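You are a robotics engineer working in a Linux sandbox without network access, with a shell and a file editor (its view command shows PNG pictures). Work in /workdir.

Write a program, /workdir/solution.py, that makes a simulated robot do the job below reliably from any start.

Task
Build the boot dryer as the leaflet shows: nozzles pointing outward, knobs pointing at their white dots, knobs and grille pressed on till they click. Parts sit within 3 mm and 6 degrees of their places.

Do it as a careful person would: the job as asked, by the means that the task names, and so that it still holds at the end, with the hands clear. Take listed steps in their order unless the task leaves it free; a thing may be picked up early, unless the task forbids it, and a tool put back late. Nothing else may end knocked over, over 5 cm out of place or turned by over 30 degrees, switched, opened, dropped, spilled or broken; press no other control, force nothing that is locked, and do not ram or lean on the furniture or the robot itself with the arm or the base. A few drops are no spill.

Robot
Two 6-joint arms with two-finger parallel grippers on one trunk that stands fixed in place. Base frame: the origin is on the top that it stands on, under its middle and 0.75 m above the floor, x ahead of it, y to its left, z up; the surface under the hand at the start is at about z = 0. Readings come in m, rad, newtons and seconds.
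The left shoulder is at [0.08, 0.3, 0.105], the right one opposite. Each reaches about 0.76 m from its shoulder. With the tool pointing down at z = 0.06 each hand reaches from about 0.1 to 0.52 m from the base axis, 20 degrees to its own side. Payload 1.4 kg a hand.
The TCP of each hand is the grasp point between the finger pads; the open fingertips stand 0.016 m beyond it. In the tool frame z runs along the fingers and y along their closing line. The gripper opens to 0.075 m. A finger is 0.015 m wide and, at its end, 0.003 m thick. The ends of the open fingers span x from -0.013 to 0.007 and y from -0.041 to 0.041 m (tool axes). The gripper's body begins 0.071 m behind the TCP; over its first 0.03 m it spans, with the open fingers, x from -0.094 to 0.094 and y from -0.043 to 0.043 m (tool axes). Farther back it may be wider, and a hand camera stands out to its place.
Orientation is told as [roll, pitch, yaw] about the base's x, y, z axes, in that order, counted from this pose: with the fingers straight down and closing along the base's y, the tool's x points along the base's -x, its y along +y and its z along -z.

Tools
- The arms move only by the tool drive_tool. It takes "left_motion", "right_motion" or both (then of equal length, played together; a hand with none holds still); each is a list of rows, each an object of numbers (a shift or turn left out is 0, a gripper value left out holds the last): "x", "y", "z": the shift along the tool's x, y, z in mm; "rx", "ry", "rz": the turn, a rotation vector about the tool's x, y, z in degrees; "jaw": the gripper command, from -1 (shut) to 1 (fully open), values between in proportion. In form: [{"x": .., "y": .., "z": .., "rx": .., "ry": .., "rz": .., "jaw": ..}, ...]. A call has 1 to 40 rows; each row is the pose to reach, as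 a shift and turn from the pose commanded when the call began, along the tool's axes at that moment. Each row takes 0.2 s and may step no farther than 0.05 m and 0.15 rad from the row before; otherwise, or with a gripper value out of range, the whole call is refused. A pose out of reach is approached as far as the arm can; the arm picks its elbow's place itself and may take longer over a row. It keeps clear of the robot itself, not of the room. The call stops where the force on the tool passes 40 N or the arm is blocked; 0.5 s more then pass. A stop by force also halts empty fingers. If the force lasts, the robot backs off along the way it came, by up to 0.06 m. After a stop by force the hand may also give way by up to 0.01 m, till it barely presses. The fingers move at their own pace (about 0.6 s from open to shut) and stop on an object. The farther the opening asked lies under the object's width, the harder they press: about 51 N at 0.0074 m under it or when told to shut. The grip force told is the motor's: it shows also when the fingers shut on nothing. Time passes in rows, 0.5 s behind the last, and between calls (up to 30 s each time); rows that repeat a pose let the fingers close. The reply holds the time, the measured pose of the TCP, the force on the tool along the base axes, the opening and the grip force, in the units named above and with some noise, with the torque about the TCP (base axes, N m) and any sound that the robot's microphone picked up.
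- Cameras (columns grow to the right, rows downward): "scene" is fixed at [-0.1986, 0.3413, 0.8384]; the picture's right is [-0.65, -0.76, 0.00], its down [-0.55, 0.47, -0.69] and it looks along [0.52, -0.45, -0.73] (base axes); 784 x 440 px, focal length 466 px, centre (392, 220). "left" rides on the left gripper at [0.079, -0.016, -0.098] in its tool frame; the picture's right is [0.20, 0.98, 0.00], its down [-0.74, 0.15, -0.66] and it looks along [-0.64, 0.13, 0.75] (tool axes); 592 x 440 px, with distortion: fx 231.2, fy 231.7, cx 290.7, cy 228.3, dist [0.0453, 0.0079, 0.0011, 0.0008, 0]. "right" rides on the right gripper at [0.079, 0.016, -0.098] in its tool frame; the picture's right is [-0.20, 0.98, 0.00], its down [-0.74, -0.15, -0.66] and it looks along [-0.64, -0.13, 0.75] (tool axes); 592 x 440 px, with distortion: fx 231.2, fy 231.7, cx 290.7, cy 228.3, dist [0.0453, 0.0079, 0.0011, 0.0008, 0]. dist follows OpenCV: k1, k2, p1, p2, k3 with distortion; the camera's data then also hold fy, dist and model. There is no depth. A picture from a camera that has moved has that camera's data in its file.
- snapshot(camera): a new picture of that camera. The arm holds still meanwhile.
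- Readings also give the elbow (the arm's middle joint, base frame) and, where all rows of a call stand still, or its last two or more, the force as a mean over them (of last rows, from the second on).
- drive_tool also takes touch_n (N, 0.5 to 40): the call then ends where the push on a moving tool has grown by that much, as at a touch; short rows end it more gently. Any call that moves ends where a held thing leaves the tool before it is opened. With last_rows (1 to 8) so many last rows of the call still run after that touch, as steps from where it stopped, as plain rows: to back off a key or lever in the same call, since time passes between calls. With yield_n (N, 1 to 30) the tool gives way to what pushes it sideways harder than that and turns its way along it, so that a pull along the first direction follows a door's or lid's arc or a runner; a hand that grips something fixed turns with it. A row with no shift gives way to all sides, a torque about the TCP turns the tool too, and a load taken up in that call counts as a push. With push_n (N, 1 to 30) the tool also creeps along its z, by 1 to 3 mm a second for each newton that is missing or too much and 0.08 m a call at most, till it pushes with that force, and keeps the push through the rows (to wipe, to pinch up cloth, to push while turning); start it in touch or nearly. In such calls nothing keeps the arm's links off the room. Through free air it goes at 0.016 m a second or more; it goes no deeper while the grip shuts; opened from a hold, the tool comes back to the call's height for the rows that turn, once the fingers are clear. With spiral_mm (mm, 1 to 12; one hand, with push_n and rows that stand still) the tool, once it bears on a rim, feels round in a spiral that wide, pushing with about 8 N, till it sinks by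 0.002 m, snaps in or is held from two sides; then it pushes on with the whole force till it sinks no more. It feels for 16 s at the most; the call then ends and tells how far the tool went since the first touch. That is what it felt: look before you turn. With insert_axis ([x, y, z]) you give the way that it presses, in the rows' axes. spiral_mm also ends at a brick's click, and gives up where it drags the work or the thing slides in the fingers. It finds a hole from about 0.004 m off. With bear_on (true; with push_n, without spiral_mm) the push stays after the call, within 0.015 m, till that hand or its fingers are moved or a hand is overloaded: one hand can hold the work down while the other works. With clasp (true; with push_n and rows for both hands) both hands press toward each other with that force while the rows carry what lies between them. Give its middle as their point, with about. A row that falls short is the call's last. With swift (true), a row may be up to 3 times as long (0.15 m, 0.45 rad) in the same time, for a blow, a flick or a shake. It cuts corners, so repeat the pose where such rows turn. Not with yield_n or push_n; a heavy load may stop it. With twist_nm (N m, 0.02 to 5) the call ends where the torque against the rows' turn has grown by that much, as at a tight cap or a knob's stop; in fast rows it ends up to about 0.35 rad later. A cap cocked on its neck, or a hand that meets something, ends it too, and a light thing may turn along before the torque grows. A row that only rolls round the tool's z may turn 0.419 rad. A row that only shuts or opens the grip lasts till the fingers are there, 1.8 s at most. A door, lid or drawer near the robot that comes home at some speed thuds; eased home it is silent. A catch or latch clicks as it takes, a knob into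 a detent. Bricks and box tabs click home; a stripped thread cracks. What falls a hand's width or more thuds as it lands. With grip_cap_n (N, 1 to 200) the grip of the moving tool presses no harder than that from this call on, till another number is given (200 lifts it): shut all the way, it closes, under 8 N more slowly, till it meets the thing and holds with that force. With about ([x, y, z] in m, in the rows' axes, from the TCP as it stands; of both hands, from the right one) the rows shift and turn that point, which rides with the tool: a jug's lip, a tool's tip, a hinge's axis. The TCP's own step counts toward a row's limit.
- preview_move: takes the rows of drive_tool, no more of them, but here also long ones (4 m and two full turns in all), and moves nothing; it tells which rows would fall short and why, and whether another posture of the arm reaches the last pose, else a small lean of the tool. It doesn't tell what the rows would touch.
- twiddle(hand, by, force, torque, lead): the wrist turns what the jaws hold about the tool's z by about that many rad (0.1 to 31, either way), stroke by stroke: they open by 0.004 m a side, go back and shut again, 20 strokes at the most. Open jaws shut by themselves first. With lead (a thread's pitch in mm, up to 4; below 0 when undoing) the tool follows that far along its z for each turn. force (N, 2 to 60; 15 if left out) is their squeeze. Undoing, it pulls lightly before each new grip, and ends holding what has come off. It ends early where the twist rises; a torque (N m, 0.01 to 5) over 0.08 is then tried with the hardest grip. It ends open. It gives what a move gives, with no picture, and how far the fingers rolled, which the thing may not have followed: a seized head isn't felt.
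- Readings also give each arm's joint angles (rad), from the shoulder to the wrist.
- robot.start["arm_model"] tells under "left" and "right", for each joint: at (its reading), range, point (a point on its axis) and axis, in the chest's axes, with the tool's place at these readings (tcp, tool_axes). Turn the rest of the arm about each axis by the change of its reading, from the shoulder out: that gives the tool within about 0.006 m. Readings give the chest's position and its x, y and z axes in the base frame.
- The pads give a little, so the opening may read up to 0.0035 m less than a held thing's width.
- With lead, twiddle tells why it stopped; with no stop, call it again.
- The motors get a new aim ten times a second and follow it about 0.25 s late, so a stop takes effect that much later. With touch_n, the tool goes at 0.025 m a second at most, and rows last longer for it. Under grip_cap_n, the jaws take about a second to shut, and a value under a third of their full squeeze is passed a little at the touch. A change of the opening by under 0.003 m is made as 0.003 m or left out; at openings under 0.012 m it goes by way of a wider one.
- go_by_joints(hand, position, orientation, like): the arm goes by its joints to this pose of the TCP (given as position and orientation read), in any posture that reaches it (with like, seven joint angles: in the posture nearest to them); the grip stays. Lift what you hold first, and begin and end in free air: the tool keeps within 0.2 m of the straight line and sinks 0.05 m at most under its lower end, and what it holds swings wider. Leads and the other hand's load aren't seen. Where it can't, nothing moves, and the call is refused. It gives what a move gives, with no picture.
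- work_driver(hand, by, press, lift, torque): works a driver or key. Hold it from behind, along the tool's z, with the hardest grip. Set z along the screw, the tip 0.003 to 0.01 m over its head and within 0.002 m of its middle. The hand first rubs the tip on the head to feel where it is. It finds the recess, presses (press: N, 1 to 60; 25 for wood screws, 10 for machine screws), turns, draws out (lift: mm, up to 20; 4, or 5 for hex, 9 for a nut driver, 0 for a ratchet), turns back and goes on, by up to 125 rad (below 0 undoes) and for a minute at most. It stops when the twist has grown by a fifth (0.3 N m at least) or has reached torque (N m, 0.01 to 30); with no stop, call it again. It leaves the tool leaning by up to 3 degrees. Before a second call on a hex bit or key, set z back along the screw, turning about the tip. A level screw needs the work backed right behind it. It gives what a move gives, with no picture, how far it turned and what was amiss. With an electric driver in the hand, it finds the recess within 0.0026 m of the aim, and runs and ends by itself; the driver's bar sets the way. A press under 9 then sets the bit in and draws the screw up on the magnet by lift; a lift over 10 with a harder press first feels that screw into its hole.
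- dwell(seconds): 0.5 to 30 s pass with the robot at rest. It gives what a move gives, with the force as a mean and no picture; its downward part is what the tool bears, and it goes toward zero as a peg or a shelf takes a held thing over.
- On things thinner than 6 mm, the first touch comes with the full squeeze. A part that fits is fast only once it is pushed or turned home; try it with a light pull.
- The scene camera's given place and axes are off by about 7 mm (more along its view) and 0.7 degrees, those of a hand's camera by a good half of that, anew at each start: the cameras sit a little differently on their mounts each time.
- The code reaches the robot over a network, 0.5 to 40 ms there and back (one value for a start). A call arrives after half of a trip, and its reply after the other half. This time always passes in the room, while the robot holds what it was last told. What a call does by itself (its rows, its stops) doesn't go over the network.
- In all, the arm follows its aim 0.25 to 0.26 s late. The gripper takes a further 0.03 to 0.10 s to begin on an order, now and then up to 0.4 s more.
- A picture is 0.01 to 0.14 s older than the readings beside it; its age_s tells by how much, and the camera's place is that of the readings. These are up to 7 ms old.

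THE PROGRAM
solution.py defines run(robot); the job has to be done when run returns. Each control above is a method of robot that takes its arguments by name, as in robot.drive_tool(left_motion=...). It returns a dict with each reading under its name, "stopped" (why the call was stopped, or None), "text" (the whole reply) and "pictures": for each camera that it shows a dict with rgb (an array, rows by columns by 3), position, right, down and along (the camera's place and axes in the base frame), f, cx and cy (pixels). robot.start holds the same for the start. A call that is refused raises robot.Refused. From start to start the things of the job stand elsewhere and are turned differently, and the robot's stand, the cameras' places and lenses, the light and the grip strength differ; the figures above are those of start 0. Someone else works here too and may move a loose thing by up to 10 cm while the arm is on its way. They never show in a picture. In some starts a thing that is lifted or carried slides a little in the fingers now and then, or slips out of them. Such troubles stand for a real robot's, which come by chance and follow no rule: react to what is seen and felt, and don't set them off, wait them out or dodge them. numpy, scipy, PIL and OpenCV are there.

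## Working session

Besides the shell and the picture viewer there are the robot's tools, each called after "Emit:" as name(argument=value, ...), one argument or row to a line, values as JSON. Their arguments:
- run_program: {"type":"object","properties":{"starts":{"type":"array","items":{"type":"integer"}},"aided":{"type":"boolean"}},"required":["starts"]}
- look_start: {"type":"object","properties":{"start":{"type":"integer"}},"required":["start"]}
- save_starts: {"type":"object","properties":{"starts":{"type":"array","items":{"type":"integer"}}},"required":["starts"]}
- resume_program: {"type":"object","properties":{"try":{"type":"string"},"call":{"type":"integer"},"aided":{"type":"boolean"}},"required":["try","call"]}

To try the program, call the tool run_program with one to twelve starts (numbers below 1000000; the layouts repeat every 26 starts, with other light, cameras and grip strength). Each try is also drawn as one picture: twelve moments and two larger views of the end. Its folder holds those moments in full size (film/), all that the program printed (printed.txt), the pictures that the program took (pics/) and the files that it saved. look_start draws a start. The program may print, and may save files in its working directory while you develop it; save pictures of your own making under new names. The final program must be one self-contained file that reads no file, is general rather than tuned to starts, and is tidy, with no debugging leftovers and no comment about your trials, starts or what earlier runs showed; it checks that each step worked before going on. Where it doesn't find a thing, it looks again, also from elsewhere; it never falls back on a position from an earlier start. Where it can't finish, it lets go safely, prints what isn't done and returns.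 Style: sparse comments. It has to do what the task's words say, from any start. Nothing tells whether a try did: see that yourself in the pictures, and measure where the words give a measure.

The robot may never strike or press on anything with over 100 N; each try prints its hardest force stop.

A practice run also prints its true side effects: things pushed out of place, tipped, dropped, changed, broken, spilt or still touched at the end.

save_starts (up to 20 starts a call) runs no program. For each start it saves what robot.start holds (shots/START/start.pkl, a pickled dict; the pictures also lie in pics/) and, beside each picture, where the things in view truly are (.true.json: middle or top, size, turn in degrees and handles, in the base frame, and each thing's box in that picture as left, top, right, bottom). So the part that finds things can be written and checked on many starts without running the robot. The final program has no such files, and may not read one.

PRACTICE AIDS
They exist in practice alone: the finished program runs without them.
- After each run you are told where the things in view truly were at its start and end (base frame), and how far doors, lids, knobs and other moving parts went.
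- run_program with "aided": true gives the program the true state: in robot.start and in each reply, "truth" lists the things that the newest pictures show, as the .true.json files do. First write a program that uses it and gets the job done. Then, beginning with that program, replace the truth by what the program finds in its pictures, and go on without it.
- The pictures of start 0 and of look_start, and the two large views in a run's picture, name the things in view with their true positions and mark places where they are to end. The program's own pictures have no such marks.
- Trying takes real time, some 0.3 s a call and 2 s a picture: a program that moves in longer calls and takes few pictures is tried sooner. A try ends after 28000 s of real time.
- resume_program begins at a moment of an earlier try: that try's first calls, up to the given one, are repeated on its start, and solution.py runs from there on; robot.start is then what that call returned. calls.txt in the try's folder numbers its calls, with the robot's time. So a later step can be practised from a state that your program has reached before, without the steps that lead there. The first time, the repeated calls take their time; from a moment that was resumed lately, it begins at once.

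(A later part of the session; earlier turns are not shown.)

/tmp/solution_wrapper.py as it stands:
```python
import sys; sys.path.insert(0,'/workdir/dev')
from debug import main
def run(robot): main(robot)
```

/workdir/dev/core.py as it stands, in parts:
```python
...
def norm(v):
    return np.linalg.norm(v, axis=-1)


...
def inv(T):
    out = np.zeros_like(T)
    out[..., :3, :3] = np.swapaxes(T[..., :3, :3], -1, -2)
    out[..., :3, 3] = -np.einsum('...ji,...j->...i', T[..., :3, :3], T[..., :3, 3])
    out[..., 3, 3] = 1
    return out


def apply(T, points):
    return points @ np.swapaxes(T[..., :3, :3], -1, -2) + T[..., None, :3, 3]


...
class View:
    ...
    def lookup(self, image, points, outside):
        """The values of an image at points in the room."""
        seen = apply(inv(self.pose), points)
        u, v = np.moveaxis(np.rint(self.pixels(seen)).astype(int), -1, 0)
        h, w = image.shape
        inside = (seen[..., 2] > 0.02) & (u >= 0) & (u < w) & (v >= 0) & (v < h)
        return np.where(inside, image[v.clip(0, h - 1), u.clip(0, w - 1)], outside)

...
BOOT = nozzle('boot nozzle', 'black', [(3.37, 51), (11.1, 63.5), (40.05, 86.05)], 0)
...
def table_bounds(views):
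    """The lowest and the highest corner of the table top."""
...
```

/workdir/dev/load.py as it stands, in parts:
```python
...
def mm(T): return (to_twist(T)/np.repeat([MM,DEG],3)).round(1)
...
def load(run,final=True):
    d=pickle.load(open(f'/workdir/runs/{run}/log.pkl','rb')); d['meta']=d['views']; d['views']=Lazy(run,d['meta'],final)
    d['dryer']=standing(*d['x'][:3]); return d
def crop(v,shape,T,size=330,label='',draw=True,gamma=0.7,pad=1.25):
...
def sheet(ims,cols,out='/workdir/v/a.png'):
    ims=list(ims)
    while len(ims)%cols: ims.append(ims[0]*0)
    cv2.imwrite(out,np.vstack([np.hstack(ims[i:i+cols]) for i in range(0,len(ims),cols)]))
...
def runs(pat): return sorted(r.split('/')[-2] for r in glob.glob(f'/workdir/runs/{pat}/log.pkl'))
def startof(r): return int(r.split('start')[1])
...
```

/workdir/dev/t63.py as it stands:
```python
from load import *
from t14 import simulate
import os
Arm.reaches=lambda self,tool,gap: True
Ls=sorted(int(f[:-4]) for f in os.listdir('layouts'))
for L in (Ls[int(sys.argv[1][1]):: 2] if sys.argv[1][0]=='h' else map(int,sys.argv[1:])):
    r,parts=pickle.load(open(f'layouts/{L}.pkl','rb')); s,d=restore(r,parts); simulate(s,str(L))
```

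View /workdir/v/a.png

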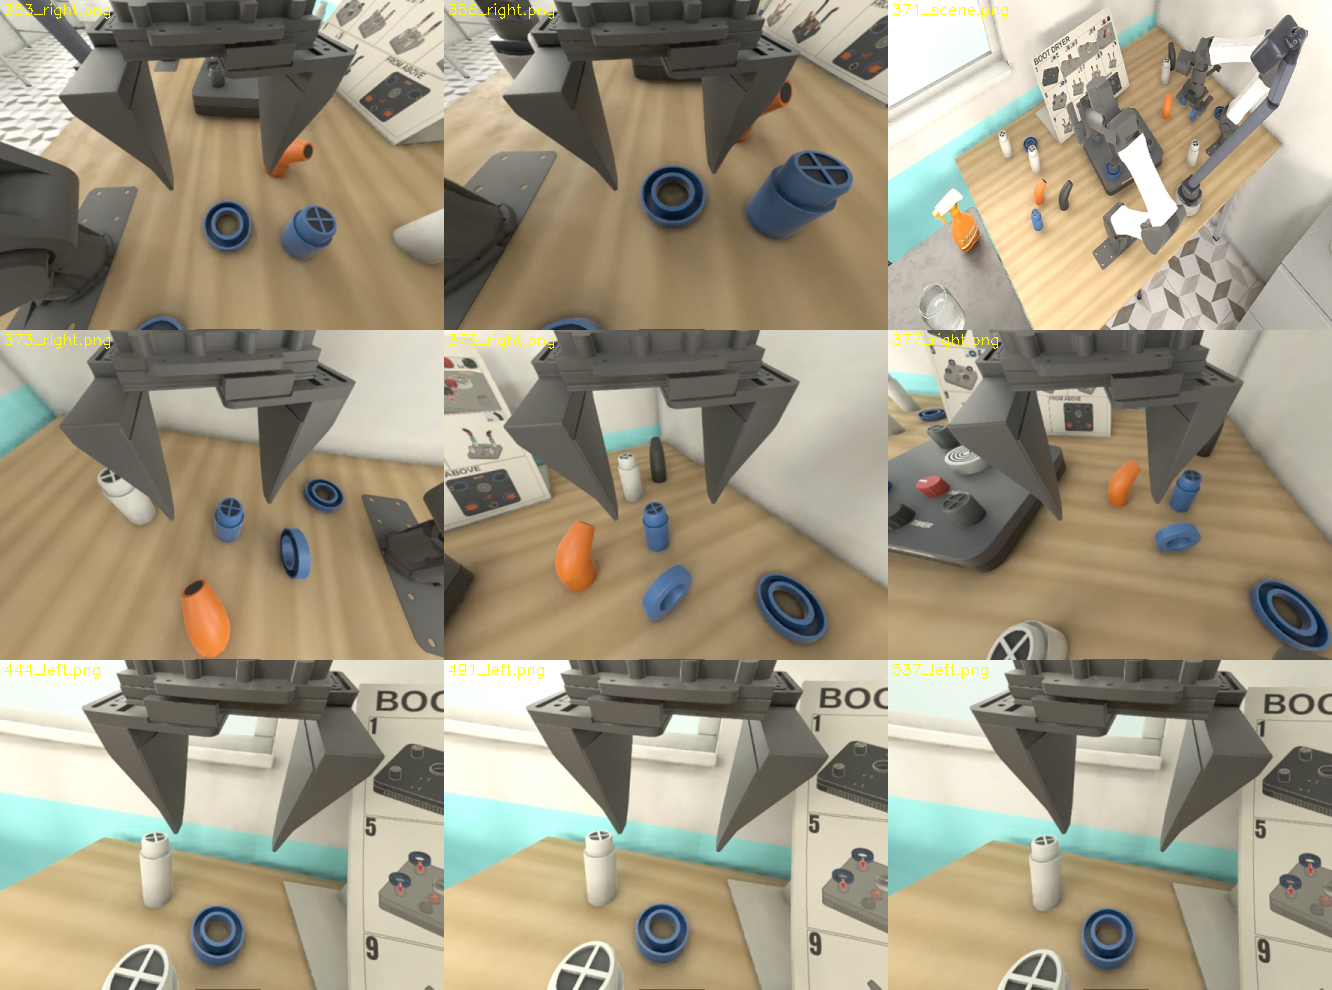

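```bash
cd /workdir; cp /tmp/solution_wrapper.py solution.py; cat dev/config.json
```

```text
{}
```

Emit:
run_program(
  starts=[226,227,233],
)

```text
start 226: the program ran to its end; ended at 1244 s after 827 calls; force stops 0; side effects: none; picture: runs/040_start226/film.png
truly, at the start (base frame, m): boot dryer base middle [0.308, 0.089, 0.042], turned -87.0 degrees; dryer air filter middle [0.428, 0.348, 0.014], turned -26.0 degrees; cedar scent block middle [0.439, -0.379, 0.023], turned -169.0 degrees; drip cup middle [0.2, 0.423, 0.007], turned -53.0 degrees; long air tube middle [0.281, 0.61, 0.048], turned -29.0 degrees; shoe nozzle middle [0.316, 0.432, 0.04], turned 71.0 degrees; drip cup middle [0.13, -0.155, 0.007], turned -63.0 degrees; long air tube middle [0.56, -0.188, 0.048], turned -125.0 degrees; shoe nozzle middle [0.455, -0.246, 0.04], turned 108.0 degrees; drip cup middle [0.153, 0.546, 0.007], turned 85.0 degrees; long air tube middle [0.556, 0.414, 0.048], turned 117.0 degrees; short extension tube middle [0.362, 0.538, 0.036], turned -32.0 degrees; boot nozzle middle [0.451, 0.483, 0.048], turned 6.0 degrees; drip cup middle [0.302, -0.302, 0.007], turned 173.0 degrees; long air tube middle [0.627, -0.271, 0.048], turned 167.0 degrees; short extension tube middle [0.482, 0.024, 0.036], turned -105.0 degrees
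truly, at the end (base frame, m): boot dryer base middle [0.309, 0.089, 0.042], turned -87.0 degrees; cedar scent block middle [0.406, 0.094, 0.051], turned -86.0 degrees; drip cup middle [0.371, 0.177, 0.057], turned 21.0 degrees; long air tube middle [0.236, 0.17, 0.112], turned 155.0 degrees; shoe nozzle middle [0.316, 0.432, 0.04], turned 71.0 degrees; drip cup middle [0.381, 0.007, 0.057], turned 120.0 degrees; long air tube middle [0.381, 0.008, 0.111], turned -101.0 degrees; shoe nozzle middle [0.455, -0.246, 0.04], turned 108.0 degrees; drip cup middle [0.235, 0.17, 0.057], turned 88.0 degrees; long air tube middle [0.372, 0.177, 0.111], turned 126.0 degrees; short extension tube middle [0.382, 0.008, 0.175], turned -109.0 degrees; boot nozzle middle [0.372, 0.192, 0.238], turned 92.0 degrees; drip cup middle [0.245, 0.001, 0.057], turned -124.0 degrees; long air tube middle [0.245, 0.0, 0.112], turned 170.0 degrees; short extension tube middle [0.372, 0.178, 0.175], turned -89.0 degrees; boot nozzle middle [0.365, -0.397, 0.048], turned 80.0 degrees
Stopped because no boot nozzle is to be had
Not properly fitted: boot nozzle, shoe nozzle, shoe nozzle
179 pics 1212 s; 11 events: 146:F there is no free path@go|347:jam filt|473:unseen timer knob in approach #68|473:lose timer knob in approach|476:replan timer knob|530:unseen timer knob in inspect #77|1070:off boot z-0 a-80|1112:off boot z-1 a-22|1140:lose boot nozzle in advance|1172:los
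yaws [0.8, 1.1, -1.0]

start 227: the program ran to its end; ended at 615 s after 430 calls; force stops 0; side effects: none; picture: runs/040_start227/film.png
truly, at the start (base frame, m): boot dryer base middle [0.299, 0.093, 0.042], turned -98.0 degrees; dryer air filter middle [0.36, 0.566, 0.014], turned -88.0 degrees; cedar scent block middle [0.169, -0.131, 0.023], turned -100.0 degrees; drip cup middle [0.569, 0.388, 0.007], turned 152.0 degrees; long air tube middle [0.478, 0.414, 0.048], turned 2.0 degrees; shoe nozzle middle [0.362, 0.454, 0.04], turned -89.0 degrees; drip cup middle [0.229, -0.268, 0.007], turned 33.0 degrees; long air tube middle [0.448, -0.293, 0.048], turned 131.0 degrees; shoe nozzle middle [0.319, -0.185, 0.04], turned -53.0 degrees; drip cup middle [0.09, 0.521, 0.007], turned -90.0 degrees; long air tube middle [0.603, 0.482, 0.048], turned -53.0 degrees; short extension tube middle [0.289, 0.513, 0.036], turned -79.0 degrees; boot nozzle middle [0.286, 0.383, 0.048], turned -90.0 degrees; drip cup middle [0.164, -0.379, 0.007], turned 147.0 degrees; long air tube middle [0.098, -0.121, 0.048], turned -33.0 degrees; short extension tube middle [0.313, -0.289, 0.036], turned 178.0 degrees
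truly, at the end (base frame, m): boot dryer base middle [0.299, 0.093, 0.042], turned -98.0 degrees; drip cup middle [0.569, 0.388, 0.007], turned 152.0 degrees; long air tube middle [0.469, 0.413, 0.048], turned 0.0 degrees; shoe nozzle middle [0.362, 0.454, 0.04], turned -89.0 degrees; drip cup middle [0.22, 0.017, 0.057], turned 45.0 degrees; long air tube middle [0.448, -0.293, 0.048], turned 131.0 degrees; shoe nozzle middle [0.319, -0.185, 0.04], turned -53.0 degrees; drip cup middle [0.243, 0.186, 0.057], turned -97.0 degrees; long air tube middle [0.603, 0.482, 0.048], turned -53.0 degrees; short extension tube middle [0.289, 0.513, 0.036], turned -79.0 degrees; boot nozzle middle [0.286, 0.383, 0.048], turned -90.0 degrees; drip cup middle [0.355, -0.001, 0.057], turned 50.0 degrees; long air tube middle [0.098, -0.121, 0.048], turned -33.0 degrees; short extension tube middle [0.313, -0.289, 0.036], turned 178.0 degrees; boot nozzle middle [0.496, -0.374, 0.048], turned -22.0 degrees
Stopped because no drip cup is to be had
Not properly fitted: drip cup, air tube, air tube, air tube, air tube, extension, extension, boot nozzle, boot nozzle, shoe nozzle, shoe nozzle
108 pics 520 s; 15 events: 181:jam ceda|247:jam filt|324:replan heat knob|329:F the arm was held up@approach|332:replan heat knob|560:replan drip cup|560:lose drip cup in advance|571:replan drip cup|571:lose drip cup in advance|585:unseen drip cup in approach #95|585:lose drip cup in ap
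yaws [-0.0, 0.3]

start 233: the program ran to its end; ended at 1256 s after 932 calls; force stops 0; side effects: none; picture: runs/040_start233/film.png
truly, at the start (base frame, m): boot dryer base middle [0.284, -0.079, 0.042], turned -87.0 degrees; dryer air filter middle [0.435, 0.108, 0.014], turned 0.0 degrees; cedar scent block middle [0.154, -0.257, 0.023], turned 12.0 degrees; drip cup middle [0.11, 0.13, 0.007], turned 42.0 degrees; long air tube middle [0.585, 0.259, 0.048], turned -137.0 degrees; shoe nozzle middle [0.404, 0.189, 0.04], turned 74.0 degrees; drip cup middle [0.124, -0.481, 0.007], turned -88.0 degrees; long air tube middle [0.368, -0.406, 0.048], turned 144.0 degrees; shoe nozzle middle [0.488, -0.358, 0.04], turned -44.0 degrees; drip cup middle [0.177, 0.258, 0.007], turned -121.0 degrees; long air tube middle [0.29, 0.323, 0.048], turned -83.0 degrees; short extension tube middle [0.471, 0.404, 0.036], turned 29.0 degrees; boot nozzle middle [0.408, 0.3, 0.048], turned -98.0 degrees; drip cup middle [0.448, -0.542, 0.007], turned 25.0 degrees; long air tube middle [0.38, -0.304, 0.048], turned -45.0 degrees; short extension tube middle [0.341, -0.554, 0.036], turned 35.0 degrees
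truly, at the end (base frame, m): boot dryer base middle [0.284, -0.079, 0.042], turned -87.0 degrees; cedar scent block middle [0.381, -0.075, 0.051], turned 92.0 degrees; drip cup middle [0.211, 0.002, 0.057], turned 44.0 degrees; long air tube middle [0.347, 0.009, 0.111], turned -135.0 degrees; shoe nozzle middle [0.211, 0.013, 0.179], turned 93.0 degrees; drip cup middle [0.356, -0.161, 0.057], turned -85.0 degrees; long air tube middle [0.356, -0.161, 0.111], turned 141.0 degrees; shoe nozzle middle [0.22, -0.179, 0.179], turned -87.0 degrees; drip cup middle [0.347, 0.009, 0.057], turned -88.0 degrees; long air tube middle [0.211, 0.002, 0.111], turned 160.0 degrees; short extension tube middle [0.347, 0.01, 0.175], turned -18.0 degrees; boot nozzle middle [0.346, 0.024, 0.238], turned 93.0 degrees; drip cup middle [0.22, -0.168, 0.057], turned 28.0 degrees; long air tube middle [0.22, -0.168, 0.111], turned -42.0 degrees; short extension tube middle [0.357, -0.162, 0.175], turned 7.0 degrees; boot nozzle middle [0.358, -0.176, 0.238], turned -86.0 degrees
183 pics 1243 s; 6 events: 442:STOP  the arm was blocked; the commanded pose|446:STOP  the arm was blocked; the commanded pose|462:F d not get round the drip cup@g|938:off boot z-1 a80|983:off boot z-1 a11
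yaws [1.1, -0.2, -0.7, 0.8, -0.3, 0.4]
```

```bash
cd /workdir; grep -n "detect\|CARRY boot\|!!" runs/040_start226/debug.txt | cut -c1-700 | tail -40; echo; tail -75 runs/040_start227/debug.txt | cut -c1-330
```

```text
19:124s detect: missing ['boot nozzle'] doubtful 2117 views [0, 1, 2, 3, 4, 5, 6, 7, 8, 9, 10, 11, 12, 13, 14, 15, 16, 17, 18, 19, 20, 21, 22, 23, 24, 25, 26] [('grille', [268.0, 293.0, -1.0], 0), ('shoe nozzle', [309.0, 423.0, 1.0], 0), ('drip cup', [301.0, -301.0, -0.0], 0), ('shoe nozzle', [457.0, -256.0, 0.0], 0), ('drip cup', [197.0, 423.0, 1.0], 0), ('boot nozzle', [433.0, 483.0, -0.0], 0), ('drip cup', [128.0, -156.0, -0.0], 0), ('drip cup', [149.0, 546.0, 0.0], 0), ('air tube', [558.0, -187.0, 0.0], 0), ('extension', [358.0, 539.0, -0.0], 0), ('cedar block', [438.0, -379.0, 0.0], 0), ('air tube', [552.0, 415.0, -0.0], 0), ('timer knob', [274.0, -140.0, -1.0], 0), ('heat knob', [374.0
20:!! 146:F there is no free path@go
21:146s detect: missing ['boot nozzle'] doubtful 2103 views [0, 1, 2, 3, 4, 5, 6, 7, 8, 9, 10, 11, 12, 13, 14, 15, 16, 17, 18, 19, 20, 21, 22, 23, 24, 25, 26, 27, 28] []
22:179s detect: missing ['boot nozzle'] doubtful 883 views [0, 1, 2, 3, 4, 5, 6, 7, 8, 9, 10, 11, 12, 13, 14, 15, 16, 17, 18, 19, 20, 21, 22, 23, 24, 25, 26, 27, 28, 29, 30, 31] []
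23:204s detect: missing [] doubtful 790 views [0, 1, 2, 3, 4, 5, 6, 7, 8, 9, 10, 11, 12, 13, 14, 15, 16, 17, 18, 19, 20, 21, 22, 23, 24, 25, 26, 27, 28, 29, 30, 31, 32, 33, 34] [('boot nozzle', [361.0, -407.0, 2.0], 0)]
69:!! 347:jam filt
119:!! 473:unseen timer knob in approach #68
120:!! 473:lose timer knob in approach
121:!! 476:replan timer knob
122:483s detect: missing [] doubtful 11051 views [70, 71, 72] [('timer knob', [270.0, -223.0, -0.0], 0)]
141:!! 530:unseen timer knob in inspect #77
313:979s CARRY boot nozzle left relay from [435. 482.] to [549. 453.] yaw 3 tilt -30 w 38 score 40 keep 17 wall 888
324:1026s CARRY boot nozzle left place from [550. 454.] to [68. 85.] yaw 10 tilt 30 w 38 score 75 keep 17 wall 920
341:!! 1070:off boot z-0 a-80
342:1070s CARRY boot nozzle right reseat from [370. 179.] to [68. 85.] yaw 70 tilt 60 w 38 score 449 keep 17 wall 969
357:!! 1112:off boot z-1 a-22
358:1112s CARRY boot nozzle right reseat from [370. 178.] to [68. 85.] yaw 90 tilt 66 w 38 score 234 keep 17 wall 1051
372:!! 1140:lose boot nozzle in advance
373:1156s detect: missing ['boot nozzle'] doubtful 16438 views [164, 165, 166] []
374:1172s detect: missing [] doubtful 6694 views [164, 165, 166, 167, 168, 169] [('boot nozzle', [131.0, 676.0, 26.0], 103)]
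375:!! 1172:lose boot nozzle in advance
376:1189s detect: missing [] doubtful 15960 views [171, 172, 173] [('boot nozzle', [371.0, 667.0, 51.0], 115)]
377:!! 1189:lose boot nozzle in advance
378:1226s detect: missing [] doubtful 15566 views [175, 176, 177] [('boot nozzle', [-155.0, 322.0, 19.0], 77)]

    grasp gap -2.5 force 52.6
    held 67 True [-0.3  1.  -0.4  0.3  0.  -0. ] 0.63 164
    held 68 True [-0.4  0.2  0.6  0.1  0.2 -0. ] 0.76 163
    sight 68 left True [-0.2  0.8  0.2  0.1  0.   0. ] 0.65 230
      settle True [0.1 0.1 0.8] [ 0.3 -0.  -0. ]
    enter True miss [ -0.3  -0.2 -25.7]
      press 5 [-0.1  0.2  0.1] z 50.9 F [0.2, 1.1, 7.6] False
    home True miss [ 0.5 -0.5 -1.1]
    sight 69 left True [-0.9  0.6  0.   0.2  0.1 -0.1] 0.65 311
    measure 69 inspect drip cup [-1.   0.5  1.  -0.1 -0.2 -0. ] 0.81 141
    inspect drip cup [-1.   0.5  1.  -0.1 -0.2  0. ] sound True
466s CARRY drip cup right place from [ 227. -267.] to [-68. -85.] yaw 20 tilt 0 w 60 score 80 keep 17 wall 391
    measure 71 approach drip cup [ 0.7 -0.5  0.8  0.   0.  -0. ] 0.82 192
    measure 71 review shoe nozzle [ 0.7 -1.5  2.8 -0.  -0.1 -0.8] 0.76 101
    measure 71 review extension [ 1.6 -1.1  0.8  0.   0.1 -0. ] 0.69 119
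    measure 71 review drip cup [ 1.9 -3.3 -0.8  0.  -0.   0. ] 0.85 154
    measure 72 approach drip cup [ 0.9  0.1  0.   0.   0.  -0. ] 0.83 192
      settle True [0.5 0.  0.4] [-0.4 -0.  -0.3]
      settle True [-0.3 -0.2 -0.3] [ 0.2  0.  -0. ]
    grasp gap -1.8 force 53.4
    held 73 True [-0.6  0.9 -0.9  0.3  0.3 -0. ] 0.67 164
    held 74 True [ 0.2 -0.3  0.3 -0.2 -0.3 -0. ] 0.75 164
    sight 74 right True [ 1.5  0.5  0.7  0.1 -0.1  0.1] 0.66 111
      settle True [-0.4  0.3  0.6] [-0.1  0.1 -0.1]
    enter True miss [ -0.5   0.5 -26.9]
      press 5 [-0.5  0.  -1.1] z 50.2 F [0.1, 1.4, 8.2] False
    home True miss [-0.1  0.3 -0.4]
    sight 75 right True [-0.5 -0.1  0.4 -0.   0.1  0.1] 0.67 148
    measure 75 inspect drip cup [-0.7 -0.2  1.3  0.2  0.1 -0. ] 0.75 136
    inspect drip cup [-0.6 -0.4  1.3  0.2  0.2  0. ] sound True
510s CARRY drip cup right place from [ 163. -379.] to [ 68. -85.] yaw -90 tilt -12 w 60 score 79 keep 17 wall 427
    measure 77 approach drip cup [-3.3  1.   0.2  0.   0.  -0. ] 0.83 192
    measure 78 approach drip cup [ 0.7  0.  -0.8  0.  -0.   0. ] 0.83 192
      settle True [-1.1  0.5  0.2] [ 0.2 -0.1 -0. ]
      settle True [ 0.2 -0.8 -0.6] [-0.1  0.2 -0.2]
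    grasp gap -1.3 force 52.7
    held 79 True [ 0.6  0.5 -0.4  0.   0.3 -0. ] 0.52 168
    held 80 True [-0.2 -0.1  0.5 -0.1  0.4  0. ] 0.75 167
    sight 80 right True [-0.9 -0.3 -0.4 -0.1  0.2  0. ] 0.73 108
      settle True [ 0.8 -0.1  1.1] [ 0.1 -0.   0. ]
    enter True miss [  0.7  -0.4 -27.3]
      press 5 [-0.  -0.6 -2. ] z 50.2 F [1.6, 0.6, 6.1] False
    home True miss [ 0.5  0.3 -0.4]
    sight 81 right True [ 0.3  0.6  0.2 -0.  -0.  -0. ] 0.8 157
    measure 81 inspect drip cup [ 0.1 -0.3  0.8  0.  -0.1  0. ] 0.77 140
    inspect drip cup [-0.3 -0.1  0.8 -0.  -0.1  0. ] sound True
551s CARRY drip cup left place from [570. 391.] to [68. 85.] yaw 0 tilt 24 w 60 score 69 keep 17 wall 463
    measure 83 approach drip cup [ -6.6  -2.7 -10.6  -0.1   0.4   0. ] 0.85 192
    measure 83 review air tube [-7.6 -5.3 -6.6  0.2  0.  -0. ] 0.49 122
!! 560:replan drip cup
!! 560:lose drip cup in advance
567s detect: missing [] doubtful 20151 views [85, 86, 87] [('drip cup', [570.0, 388.0, -0.0], 0)]
567s CARRY drip cup left place from [570. 388.] to [68. 85.] yaw 0 tilt 24 w 60 score 67 keep 17 wall 476
    measure 89 approach drip cup [-3.7 -1.2 -6.7 -0.   0.3  0. ] 0.88 192
    measure 89 review air tube [ 6.1  1.4 -0.6  0.1  0.2 -0. ] 0.69 127
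!! 571:replan drip cup
!! 571:lose drip cup in advance
582s detect: missing [] doubtful 16020 views [91, 92, 93] [('drip cup', [559.0, 388.0, -0.0], 0)]
582s CARRY drip cup left place from [559. 388.] to [68. 85.] yaw 0 tilt 18 w 60 score 73 keep 17 wall 489
    measure 95 approach drip cup NONE 0.05 176
!! 585:unseen drip cup in approach #95
!! 585:lose drip cup in approach
!! 587:replan drip cup
596s detect: missing [] doubtful 17025 views [97, 98, 99] [('drip cup', [571.0, 389.0, -0.0], 0)]
596s CARRY drip cup left place from [571. 389.] to [68. 85.] yaw 0 tilt 24 w 60 score 67 keep 17 wall 501
    measure 100 approach drip cup [-10.5  -2.5 -12.6  -0.1   0.3   0. ] 0.77 192
    measure 100 review air tube NONE 0.07 62
    measure 100 review air tube [-9.2 -4.  -2.3  0.1  0.1 -0. ] 0.53 109
!! 600:replan drip cup
!! 600:lose drip cup in advance
607s detect: missing [] doubtful 19948 views [102, 103, 104] [('drip cup', [571.0, 389.0, -0.0], 0)]
607s CARRY drip cup left place from [571. 389.] to [68. 85.] yaw 0 tilt 24 w 60 score 66 keep 17 wall 514
    measure 106 approach drip cup [-10.4  -3.2 -13.   -0.1   0.4   0. ] 0.79 192
    measure 106 review air tube [ 2.1  2.3 -4.3  0.1  0.  -0. ] 0.59 127
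!! 611:replan drip cup
```

```bash
cd /workdir/dev; cat > t90.py <<'EOF'
from load import *
import re
Z_=[]
for r in runs('0[23]*')+runs('040*'):
    first=False
    for l in open(f'/workdir/runs/{r}/debug.txt'):
        if 'CARRY' in l: first='reseat' not in l; c=l
        m=re.match(r'\s+measure \d+ approach (.*?) \[(.*?)\]',l)
        if m and first:
            first=False; v=np.array(m.group(2).split(),float); Z_.append((v[2],norm(v[:2]),r,c.strip()[:70]))
z=np.array([x[0] for x in Z_]); print(len(z),np.percentile(z,[0.1,1,5,50,95,99,99.9]))
for x in sorted(Z_,key=lambda x:-abs(x[0]))[:25]: print(x)
EOF
python3 t90.py; cat t14.py; grep -h "CARRY boot" ../runs/01[569]_start18/debug.txt | cut -c1-150
```

```text
1586 [-11.4  -3.2  -1.3   0.    1.6   2.8   7.6]
(np.float64(-13.0), np.float64(10.881176406988354), '040_start227', '607s CARRY drip cup left place from [571. 389.] to [68. 85.] yaw 0 til')
(np.float64(-12.6), np.float64(10.793516572461451), '040_start227', '596s CARRY drip cup left place from [571. 389.] to [68. 85.] yaw 0 til')
(np.float64(12.5), np.float64(28.285685425670703), '038_start216', '2236s CARRY air tube right place from [ 228. -598.] to [-68. -85.] yaw')
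(np.float64(-10.6), np.float64(7.130918594402828), '040_start227', '551s CARRY drip cup left place from [570. 391.] to [68. 85.] yaw 0 til')
(np.float64(9.2), np.float64(19.1), '038_start211', '3823s CARRY extension left place from [  3. -69.] to [68. 85.] yaw -30')
(np.float64(-6.7), np.float64(3.981205847478877), '038_start222', '352s CARRY cedar block right relay from [  71. -475.] to [  69. -503.]')
(np.float64(-6.7), np.float64(3.889730067755345), '040_start227', '567s CARRY drip cup left place from [570. 388.] to [68. 85.] yaw 0 til')
(np.float64(6.5), np.float64(4.1303752856126765), '038_start222', '183s CARRY cedar block right relay from [ 510. -301.] to [ 176. -466.]')
(np.float64(-6.4), np.float64(4.512205669071391), '038_start222', '162s CARRY cedar block right relay from [ 504. -299.] to [  66. -494.]')
(np.float64(5.8), np.float64(12.083045973594572), '038_start211', '3852s CARRY extension left place from [  7. -80.] to [68. 85.] yaw -20')
(np.float64(-5.3), np.float64(6.723094525588644), '038_start211', '3862s CARRY extension right place from [  1. -92.] to [68. 85.] yaw -1')
(np.float64(5.1), np.float64(8.04114419718985), '038_start211', '1110s CARRY timer knob left place from [145. -77.] to [-92.   0.] yaw ')
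(np.float64(-5.1), np.float64(6.466065264130885), '038_start222', '298s CARRY cedar block right relay from [  64. -476.] to [  67. -518.]')
(np.float64(-5.1), np.float64(16.101242188104617), '038_start222', '638s CARRY cedar block right relay from [  94. -487.] to [  96. -502.]')
(np.float64(-4.9), np.float64(5.60357029044876), '038_start222', '192s CARRY cedar block right relay from [ 505. -299.] to [ 151. -512.]')
(np.float64(4.7), np.float64(5.4561891462814955), '038_start211', '4641s CARRY boot nozzle right place from [ 484. -243.] to [68. 85.] ya')
(np.float64(4.6), np.float64(18.258422713914804), '038_start213', '251s CARRY cedar block right place from [ 571. -235.] to [97.  0.] yaw')
(np.float64(4.5), np.float64(3.5805027579936315), '038_start213', '7655s CARRY extension left place from [340. 617.] to [68. 85.] yaw -14')
(np.float64(-4.2), np.float64(14.621901381147392), '038_start220', '2372s CARRY shoe nozzle left relay from [300.  81.] to [403.  84.] yaw')
(np.float64(-4.2), np.float64(2.816025568065745), '038_start222', '598s CARRY cedar block right relay from [  74. -473.] to [  87. -503.]')
(np.float64(4.1), np.float64(7.045565981523415), '038_start213', '3328s CARRY extension left place from [289. 527.] to [68. 85.] yaw -60')
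(np.float64(-3.7), np.float64(8.602325267042627), '028_start110', '661s CARRY air tube right place from [ 643. -286.] to [-68. -85.] yaw ')
(np.float64(-3.7), np.float64(4.41021541423999), '038_start220', '160s CARRY cedar block right relay from [ 513. -346.] to [ 391. -409.]')
(np.float64(3.4), np.float64(12.332882874656681), '038_start211', '4692s CARRY boot nozzle right place from [ 484. -241.] to [68. 85.] ya')
(np.float64(-3.4), np.float64(4.167733196834941), '038_start213', '281s CARRY cedar block right relay from [ 568. -249.] to [   3. -115.]')
from load import *
import time
def routes(s,m):
    arm=s.arms[m.hand]; tool=m.part.pose@m.grip; held=inv(m.grip); out=''
    end=(s.calibration.dryer@m.target if m.place else m.target)@m.grip
    legs=[('a',s.space(m.hand,OPEN),PARKED,arm.joints(overlook(tool,s.leaves_level(m,tool))))]
    if not m.part.place: legs.append(('b',s.space(m.hand,m.hold.width,m.part,held),arm.joints(raised(tool,0.04)),arm.joints(raised(end,(m.place.entry-m.place.seat+16)*MM if m.place else 0.04))))
    for name,sp,a,b in legs:
        t=time.time()
        try: r=sp.route(a,b)
        except Failed: out+=f'<{name} FAIL>'; continue
        L=norm(np.diff(s.calibration.tool(m.hand,densify(np.r_[[a],r],0.05))[:,:3,3],axis=0)).sum()
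        if time.time()-t>6 or L>1.3: out+=f'<{name} {time.time()-t:.0f}s {L:.1f}m>'
    return out
def simulate(s,name):
    out=name+':'; t=time.time()
    for step in s.steps:
        for _ in range(12):
            places=[p for p in step if not p.done]
            if not places: break
            m=s.choose(places)
            if not m:
                out+=' NONE:'+places[0].kind.name+str([(p.pose[:2,3]*1000).round() for p in s.parts if p.kind is places[0].kind and not p.place]); p=places[0].part or [p for p in s.parts if p.kind is places[0].kind and not p.place][0]; m=Move(0,p,'x',None,np.eye(4),places[0].pose(),places[0])
            else: out+=f" {m.part.kind.name[:2]}{m.hand[0].upper()}{'@' if m.part.place else '' if m.place else '>'}{round(np.sign(-m.grip[2,0])*(180-lean(m.grip)/DEG))}{'~'*m.hold.rough}{'!'*round((KEEP_OFF-s.keep_off)/0.006)}"+(f'({(m.score-.06)*1000:.0f})' if m.place and m.score<0.068 else '')
            if m.hold is not None: out+=routes(s,m)
            if m.place:
                m.part.place=m.place; m.place.part=m.part; m.part.pose=s.calibration.dryer@m.target
                off=wrap(heading(m.target)-m.place.yaw,2*np.pi/m.place.kind.turns)/DEG; m.place.done=abs(off)<1
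                if not m.place.done: out+=f'[{off:.0f}]'
            else: m.part.pose=m.target
    print(out,f'{time.time()-t:.0f}s',flush=True)
if __name__=='__main__':
  for r in runs(sys.argv[1])[int(sys.argv[2])::2]:
    s,d=offline(r,Builder); D,tr=truth(startof(r)); G=d['dryer']@inv(D)
    try: s.parts=[Part(KINDS[k],P) for k,P in pickle.load(open(f'/tmp/parts_{r}.pkl','rb'))]
    except IOError:
        s.detect()
        for k,P in tr:
            if min([norm((G@P)[:2,3]-p.pose[:2,3]) for p in s.parts if p.kind is k]+[1])>0.012 and k in s.missing(): s.parts.append(Part(k,G@P))
        pickle.dump([(p.kind.name,p.pose) for p in s.parts],open(f'/tmp/parts_{r}.pkl','wb'))
    simulate(s,r)
1519s CARRY boot nozzle left relay from [439. 483.] to [460. 480.] yaw 151 tilt -24 w 38 score 51 keep 17 wall 1439
1559s CARRY boot nozzle left place from [457. 477.] to [68. 85.] yaw 90 tilt 48 w 38 score 78 keep 17 wall 1474
1600s CARRY boot nozzle left reseat from [372. 179.] to [68. 85.] yaw 90 tilt 48 w 38 score 80 keep 17 wall 1531
1622s CARRY boot nozzle right reseat from [373. 179.] to [68. 85.] yaw 90 tilt 60 w 38 score 157 keep 17 wall 1595
1657s CARRY boot nozzle right place from [ 362. -412.] to [ 68. -85.] yaw -90 tilt 48 w 38 score 77 keep 17 wall 1659
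1753s CARRY boot nozzle left reseat from [381.  13.] to [ 68. -85.] yaw -90 tilt 48 w 38 score 80 keep 17 wall 1886
```

```bash
cd /workdir/dev; timeout 300 python3 t63.py 18; cat > t91.py <<'EOF'
from load import *
for r in ('040_start226','019_start18','016_start18'):
    d=load(r); print(r,d['bounds']*1000)
d=load('040_start226')
ims=[]
P=[p for n,p,_ in d['initial'] if n=='boot nozzle' and p[1,3]<0][0]; print(mm(P))
for i in list(range(35))+list(range(163,179)):
    v=d['views'][i]; T=inv(v.pose)@P
    c=apply(T,BOOT.shape.middle[None])
    if c[0,2]>0.03 and v.lookup(np.ones_like(v.free),apply(P,BOOT.shape.middle[None]),0)[0]: ims.append(crop(v,BOOT.shape,T,220,f'{i} {v.camera}',pad=1.8))
sheet(ims[:24],6)
EOF
python3 t91.py
```

```text
18: ceR36(3) fiL6 grL12 heR12 tiR12 drL0 drL0 drR0 drR-12 aiL18 aiL24 aiR24 aiR36 exL30 exL18 boL>-36 boL30[-80] boR@60[-20] boR@66 boR>-30~ boL42 shR36 shL18 53s
040_start226 [[-100. -405.    0.]
 [ 700.  680.    0.]]
019_start18 [[ -85. -475.    0.]
 [ 710.  685.    0.]]
016_start18 [[ -85. -475.    0.]
 [ 710.  685.    0.]]
[ 360.6 -406.7    2.2    0.    -0.    78. ]
```

View /workdir/v/a.png

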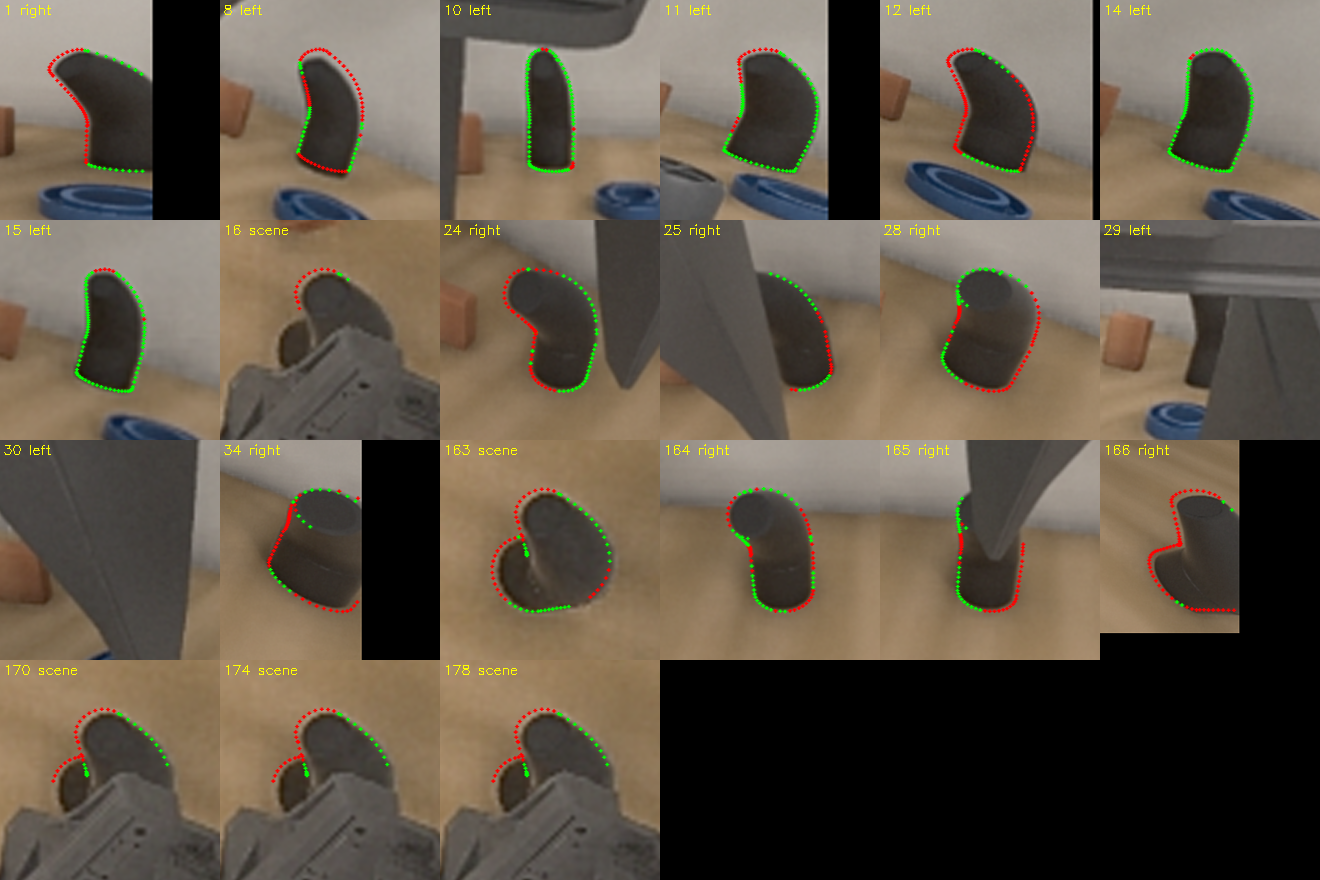

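```bash
cd /workdir/dev; cat ../src/20_vision.py | sed -n 1,110p; cat > t92.py <<'EOF'
from load import *
import os
rows=[]
for r in runs('02[89]*')+runs('03*')+runs('040*'):
    if not os.path.exists(f'/workdir/runs/{r}/v/26.png'): continue
    d=load(r); vs=[d['views'][i] for i in range(27)]
    k=[i for i,v in enumerate(vs) if v.camera=='scene'][0]
    f=lambda b:(b[:,:2].ravel()*1000).round()
    rows.append((startof(r)%26,r,f(d['bounds']),f(table_bounds(vs[k:k+1])),f(table_bounds(vs[:k+1])),f(table_bounds(vs))))
for x in sorted(rows,key=lambda x:x[:2]): print(*x)
EOF
timeout 550 python3 t92.py
```

```text
# ---------------------------------------------------------------- pictures

# Log ratios of red and of blue to green, and log green, all relative to the table's wood; then their spreads.
COLOURS = {'wood': [(0, 0, -0.1), (0.035, 0.045, 0.35)],
           'black': [(-0.15, 0.27, -0.95), (0.06, 0.07, 0.35)],
           'white': [(-0.17, 0.27, 0.15), (0.045, 0.05, 0.3)],
           'blue': [(-0.5, 0.68, -0.75), (0.17, 0.13, 0.4)],
           'green': [(-0.62, -0.05, -0.3), (0.16, 0.1, 0.3)],
           'orange': [(0.54, -0.46, -0.47), (0.08, 0.22, 0.35)],
           'brown': [(0.25, -0.06, -0.54), (0.05, 0.045, 0.3)],
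           'red': [(0.8, 0.19, -0.85), (0.2, 0.08, 0.4)]}
GREYS, WARM = ('black', 'white', 'green'), ('orange', 'brown', 'red')
LABEL = {name: k for k, name in enumerate([*COLOURS, 'other', 'unseen'])}


class View:
    """A picture with its lens: `image` has heightened colours, `free` marks usable pixels, `pose` is calibrated."""

    def __init__(self, camera, picture):
        self.camera = camera
        self.rgb = picture['rgb']
        plain = self.smooth()
        self.image = 2.5 * plain - 1.5 * plain.mean(2, keepdims=True)
        self.focal = np.array([picture['f'], picture.get('fy', picture['f'])])
        self.centre = np.array([picture['cx'], picture['cy']]) - 0.5
        self.dist = np.array(picture.get('dist', np.zeros(5)), float)
        self.read = shift(picture['position'])
        axes = np.array([picture['right'], picture['down'], picture['along']]).T
        self.read[:3, :3] = Rotation.from_matrix(axes).as_matrix()
        self.pose, self.q, self.way = self.read, None, None
        self.free, self.masks = np.ones(self.rgb.shape[:2], np.uint8), {}

    def smooth(self):
        return cv2.GaussianBlur(self.rgb.astype(np.float32), (0, 0), 0.7)

    @cached_property
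    def labels(self):
        """The colour that each pixel has."""
        red, green, blue = np.moveaxis(np.log(self.smooth() + 6), 2, 0)
        tone = np.array([red - green, blue - green, green])
        wood = (np.abs(tone[0] - 0.25) < 0.15) & (np.abs(tone[1] + 0.45) < 0.25)
        tone -= np.median(tone[:, wood], 1)[:, None, None] if wood.any() else 0
        cost = [sum(((layer - m) / s) ** 2 + 2 * np.log(s) for layer, m, s in zip(tone, mean, spread))
                for mean, spread in COLOURS.values()]
        labels = np.argmin(cost + [np.zeros_like(red)], 0).astype(np.uint8)
        return np.where(self.free, labels, LABEL['unseen']).astype(np.uint8)

    def may_be(self, colour):
        """For each pixel, whether a thing of this colour could look like that."""
        if colour not in self.masks:
            family = GREYS if colour in GREYS else WARM if colour in WARM else (colour,)
            unlike = np.isin(self.labels, [LABEL[other] for other in COLOURS if other not in family])
            self.masks[colour] = (~unlike).astype(np.uint8) * 255
        return self.masks[colour]

    def lookup(self, image, points, outside):
        """The values of an image at points in the room."""
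        seen = apply(inv(self.pose), points)
        u, v = np.moveaxis(np.rint(self.pixels(seen)).astype(int), -1, 0)
        h, w = image.shape
        inside = (seen[..., 2] > 0.02) & (u >= 0) & (u < w) & (v >= 0) & (v < h)
        return np.where(inside, image[v.clip(0, h - 1), u.clip(0, w - 1)], outside)

    def pixels(self, points):
        depth = np.maximum(points[..., 2], 1e-3)
        x, y = (points[..., 0] / depth).clip(-3, 3), (points[..., 1] / depth).clip(-3, 3)
        k1, k2, p1, p2, k3 = self.dist
        r2 = x * x + y * y
        k = 1 + r2 * (k1 + r2 * (k2 + r2 * k3))
        return np.stack([x * k + 2 * p1 * x * y + p2 * (r2 + 2 * x * x),
                         y * k + p1 * (r2 + 2 * y * y) + 2 * p2 * x * y], -1) * self.focal + self.centre

    def usable(self, uv):
        h, w = self.free.shape
        u, v = np.moveaxis(np.rint(uv).astype(int), -1, 0)
        return (u > 2) & (u < w - 3) & (v > 3) & (v < h - 3) & (self.free[v.clip(0, h - 1), u.clip(0, w - 1)] > 0)

    def on_screen(self, points, normals):
        """Pixels of edge points, their normals in the picture, and pixels per metre along these."""
        uv = self.pixels(points)
        tangent = unit(self.pixels(points + 1e-4 * np.cross(normals, unit(points))) - uv)
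        across = np.c_[tangent[:, 1], -tangent[:, 0]]
        scale = ((self.pixels(points + 1e-4 * normals) - uv) * across).sum(1) / 1e-4
        return uv, across * np.sign(scale)[:, None], np.abs(scale)

    def blot(self, centres, radii):
        """Marks what these balls cover as unusable."""
        seen = apply(inv(self.pose), centres)
        for (u, v), depth, r in zip(self.pixels(seen), seen[:, 2], radii):
            if depth > 0.12:
                cv2.circle(self.free, (round(u), round(v)), round((r + 0.006) * self.focal[0] / depth), 0, -1)

    def paint(self, canvas, shape, T, value):
        """Fills the outline of a shape at pose T in the camera's frame."""
        for corners, _ in shape.solids:
            points = apply(T, corners)
            if points[:, 2].min() > 0.005:
                hull = cv2.convexHull(np.rint(self.pixels(points) * 8).astype(np.int32))
                cv2.fillConvexPoly(canvas, hull, value, shift=3)


def sample(image, uv):
    uv = uv.astype(np.float32)
    return cv2.remap(image, uv[..., 0], uv[..., 1], cv2.INTER_LINEAR, borderMode=cv2.BORDER_REPLICATE)


def find_steps(view, uv, across, sign, reach, colour):
    """Offset and weight of the likeliest step along each short line; outlines have the colour on their inside."""
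0 032_start130 [ -80. -815.  720.  350.] [ -90. -790.  710.  370.] [ -90. -795.  710.  385.] [ -90. -795.  715.  385.]
0 037_start156 [ -80. -825.  725.  355.] [ -85. -790.  715.  370.] [ -85. -790.  715.  375.] [ -85. -795.  715.  375.]
1 037_start157 [-100. -560.  680.  580.] [ -90. -590.  710.  575.] [ -90. -595.  710.  866.] [ -90. -595.  715.  865.]
2 032_start132 [ -95. -505.  710.  670.] [ -90. -495.  710.  675.] [ -95. -495.  710.  875.] [ -95. -495.  710.  875.]
2 037_start158 [ -80. -500.  725.  665.] [ -90. -490.  710.  670.] [ -90. -495.  710.  690.] [ -90. -495.  715.  690.]
2 037_start184 [ -80. -470.  710.  675.] [ -90. -490.  710.  670.] [ -90. -505.  715.  700.] [ -90. -505.  715.  700.]
3 038_start211 [-100. -585.  695.  560.] [ -90. -590.  715.  570.] [ -90. -600.  715.  595.] [ -90. -600.  715.  600.]
4 028_start108 [ -85. -595.  715.  565.] [ -90. -590.  710.  570.] [ -90. -595.  710.  585.] [ -90. -595.  715.  585.]
4 038_start212 [ -75. -600.  730.  570.] [ -72. -600.  730.  570.] [ -95. -600.  730.  840.] [ -92. -600.  730.  837.]
5 038_start213 [-100. -490.  704.  680.] [ -90. -495.  715.  675.] [ -90. -495.  715.  700.] [ -90. -495.  725.  700.]
6 028_start110 [ -90. -615.  710.  560.] [ -85. -595.  710.  580.] [ -85. -595.  710.  825.] [ -90. -595.  715.  825.]
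6 038_start214 [-100. -540.  685.  600.] [ -95. -590.  710.  580.] [ -95. -595.  710.  855.] [ -95. -595.  715.  855.]
8 032_start138 [ -90. -790.  705.  370.] [ -90. -790.  712.  370.] [ -90. -790.  710.  740.] [ -90. -795.  715.  740.]
8 038_start216 [ -85. -780.  720.  390.] [ -85. -790.  715.  375.] [ -90. -790.  715.  380.] [ -90. -795.  715.  380.]
9 038_start217 [ -80. -785.  725.  350.] [ -90. -795.  715.  370.] [ -90. -795.  715.  885.] [ -90. -795.  715.  885.]
10 032_start140 [ -80. -695.  725.  485.] [ -85. -695.  715.  475.] [ -90. -695.  715.  675.] [ -90. -695.  715.  675.]
10 037_start166 [ -85. -690.  720.  480.] [ -85. -690.  715.  475.] [ -90. -695.  715.  815.] [ -90. -695.  715.  815.]
11 032_start141 [-100. -605.  655.  540.] [-100. -640.  660.  525.] [-100. -645.  660.  810.] [-100. -645.  660.  809.]
11 037_start167 [-100. -625.  665.  525.] [-100. -643.  660.  525.] [-100. -650.  665.  795.] [-100. -650.  665.  815.]
12 038_start220 [ -80. -810.  740.  370.] [ -85. -790.  715.  370.] [ -90. -795.  715.  385.] [ -90. -795.  715.  385.]
13 038_start221 [ -75. -800.  740.  385.] [ -85. -795.  720.  375.] [ -90. -795.  720.  375.] [ -90. -795.  720.  375.]
14 028_start118 [ -95. -650.  695.  495.] [ -90. -690.  715.  475.] [ -90. -695.  715.  880.] [ -90. -695.  715.  880.]
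14 038_start222 [ -90. -680.  700.  460.] [ -90. -695.  712.  470.] [ -90. -695.  711.  485.] [ -90. -695.  715.  485.]
15 032_start145 [-100. -585.  590.  580.] [-100. -590.  615.  575.] [-100. -600.  615.  590.] [-100. -600.  615.  590.]
15 037_start171 [-100. -595.  630.  575.] [-100. -595.  615.  570.] [-100. -595.  620.  840.] [-100. -595.  620.  840.]
16 028_start120 [ -85. -695.  725.  475.] [ -90. -690.  715.  470.] [ -90. -690.  715.  475.] [ -90. -695.  715.  475.]
16 038_start224 [-100. -695.  675.  470.] [-100. -690.  675.  470.] [-100. -695.  710.  495.] [-100. -695.  715.  495.]
18 040_start226 [-100. -405.  700.  680.] [ -90. -490.  715.  675.] [ -90. -500.  715.  695.] [ -90. -500.  715.  695.]
19 028_start123 [ -80. -500.  730.  670.] [ -90. -495.  715.  675.] [ -90. -495.  715.  695.] [ -90. -495.  715.  695.]
19 040_start227 [-100. -505.  715.  665.] [ -95. -495.  720.  670.] [ -95. -520.  720.  700.] [ -95. -520.  720.  700.]
20 028_start124 [ -75. -645.  725.  520.] [ -85. -640.  710.  520.] [ -90. -645.  710.  540.] [ -90. -645.  715.  540.]
20 032_start150 [ -90. -650.  705.  505.] [ -90. -644.  710.  525.] [ -90. -645.  710.  560.] [ -90. -645.  715.  560.]
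21 028_start125 [ -85. -695.  715.  465.] [ -90. -695.  715.  475.] [ -90. -710.  715.  735.] [ -90. -710.  720.  735.]
22 028_start126 [-100. -690.  695.  465.] [ -90. -695.  710.  470.] [ -90. -695.  710.  482.] [ -90. -695.  710.  480.]
22 032_start152 [-100. -730.  720.  475.] [-100. -690.  705.  495.] [-100. -695.  710.  495.] [-100. -695.  715.  495.]
23 032_start127 [ -95. -680.  705.  490.] [ -95. -690.  710.  480.] [ -90. -695.  710.  485.] [ -90. -695.  715.  485.]
24 028_start128 [ -90. -670.  705.  475.] [ -85. -690.  715.  470.] [ -95. -700.  715.  830.] [ -95. -700.  715.  830.]
24 032_start154 [-100. -715.  690.  470.] [ -90. -695.  710.  475.] [ -90. -695.  710.  710.] [ -90. -695.  715.  710.]
24 037_start180 [-100. -670.  690.  485.] [ -95. -690.  710.  475.] [ -95. -695.  710.  505.] [ -95. -695.  715.  505.]
24 037_start206 [ -90. -735.  725.  460.] [ -90. -695.  715.  480.] [ -90. -695.  715.  870.] [ -90. -695.  715.  870.]
25 028_start129 [ -80. -615.  720.  545.] [ -90. -640.  715.  525.] [ -90. -645.  715.  880.] [ -90. -645.  715.  880.]
25 037_start181 [-100. -615.  700.  535.] [ -95. -640.  715.  525.] [ -95. -645.  715.  880.] [ -95. -645.  715.  880.]
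25 040_start233 [-100. -695.  720.  505.] [ -90. -645.  715.  525.] [ -90. -645.  715.  795.] [ -90. -645.  715.  795.]
```

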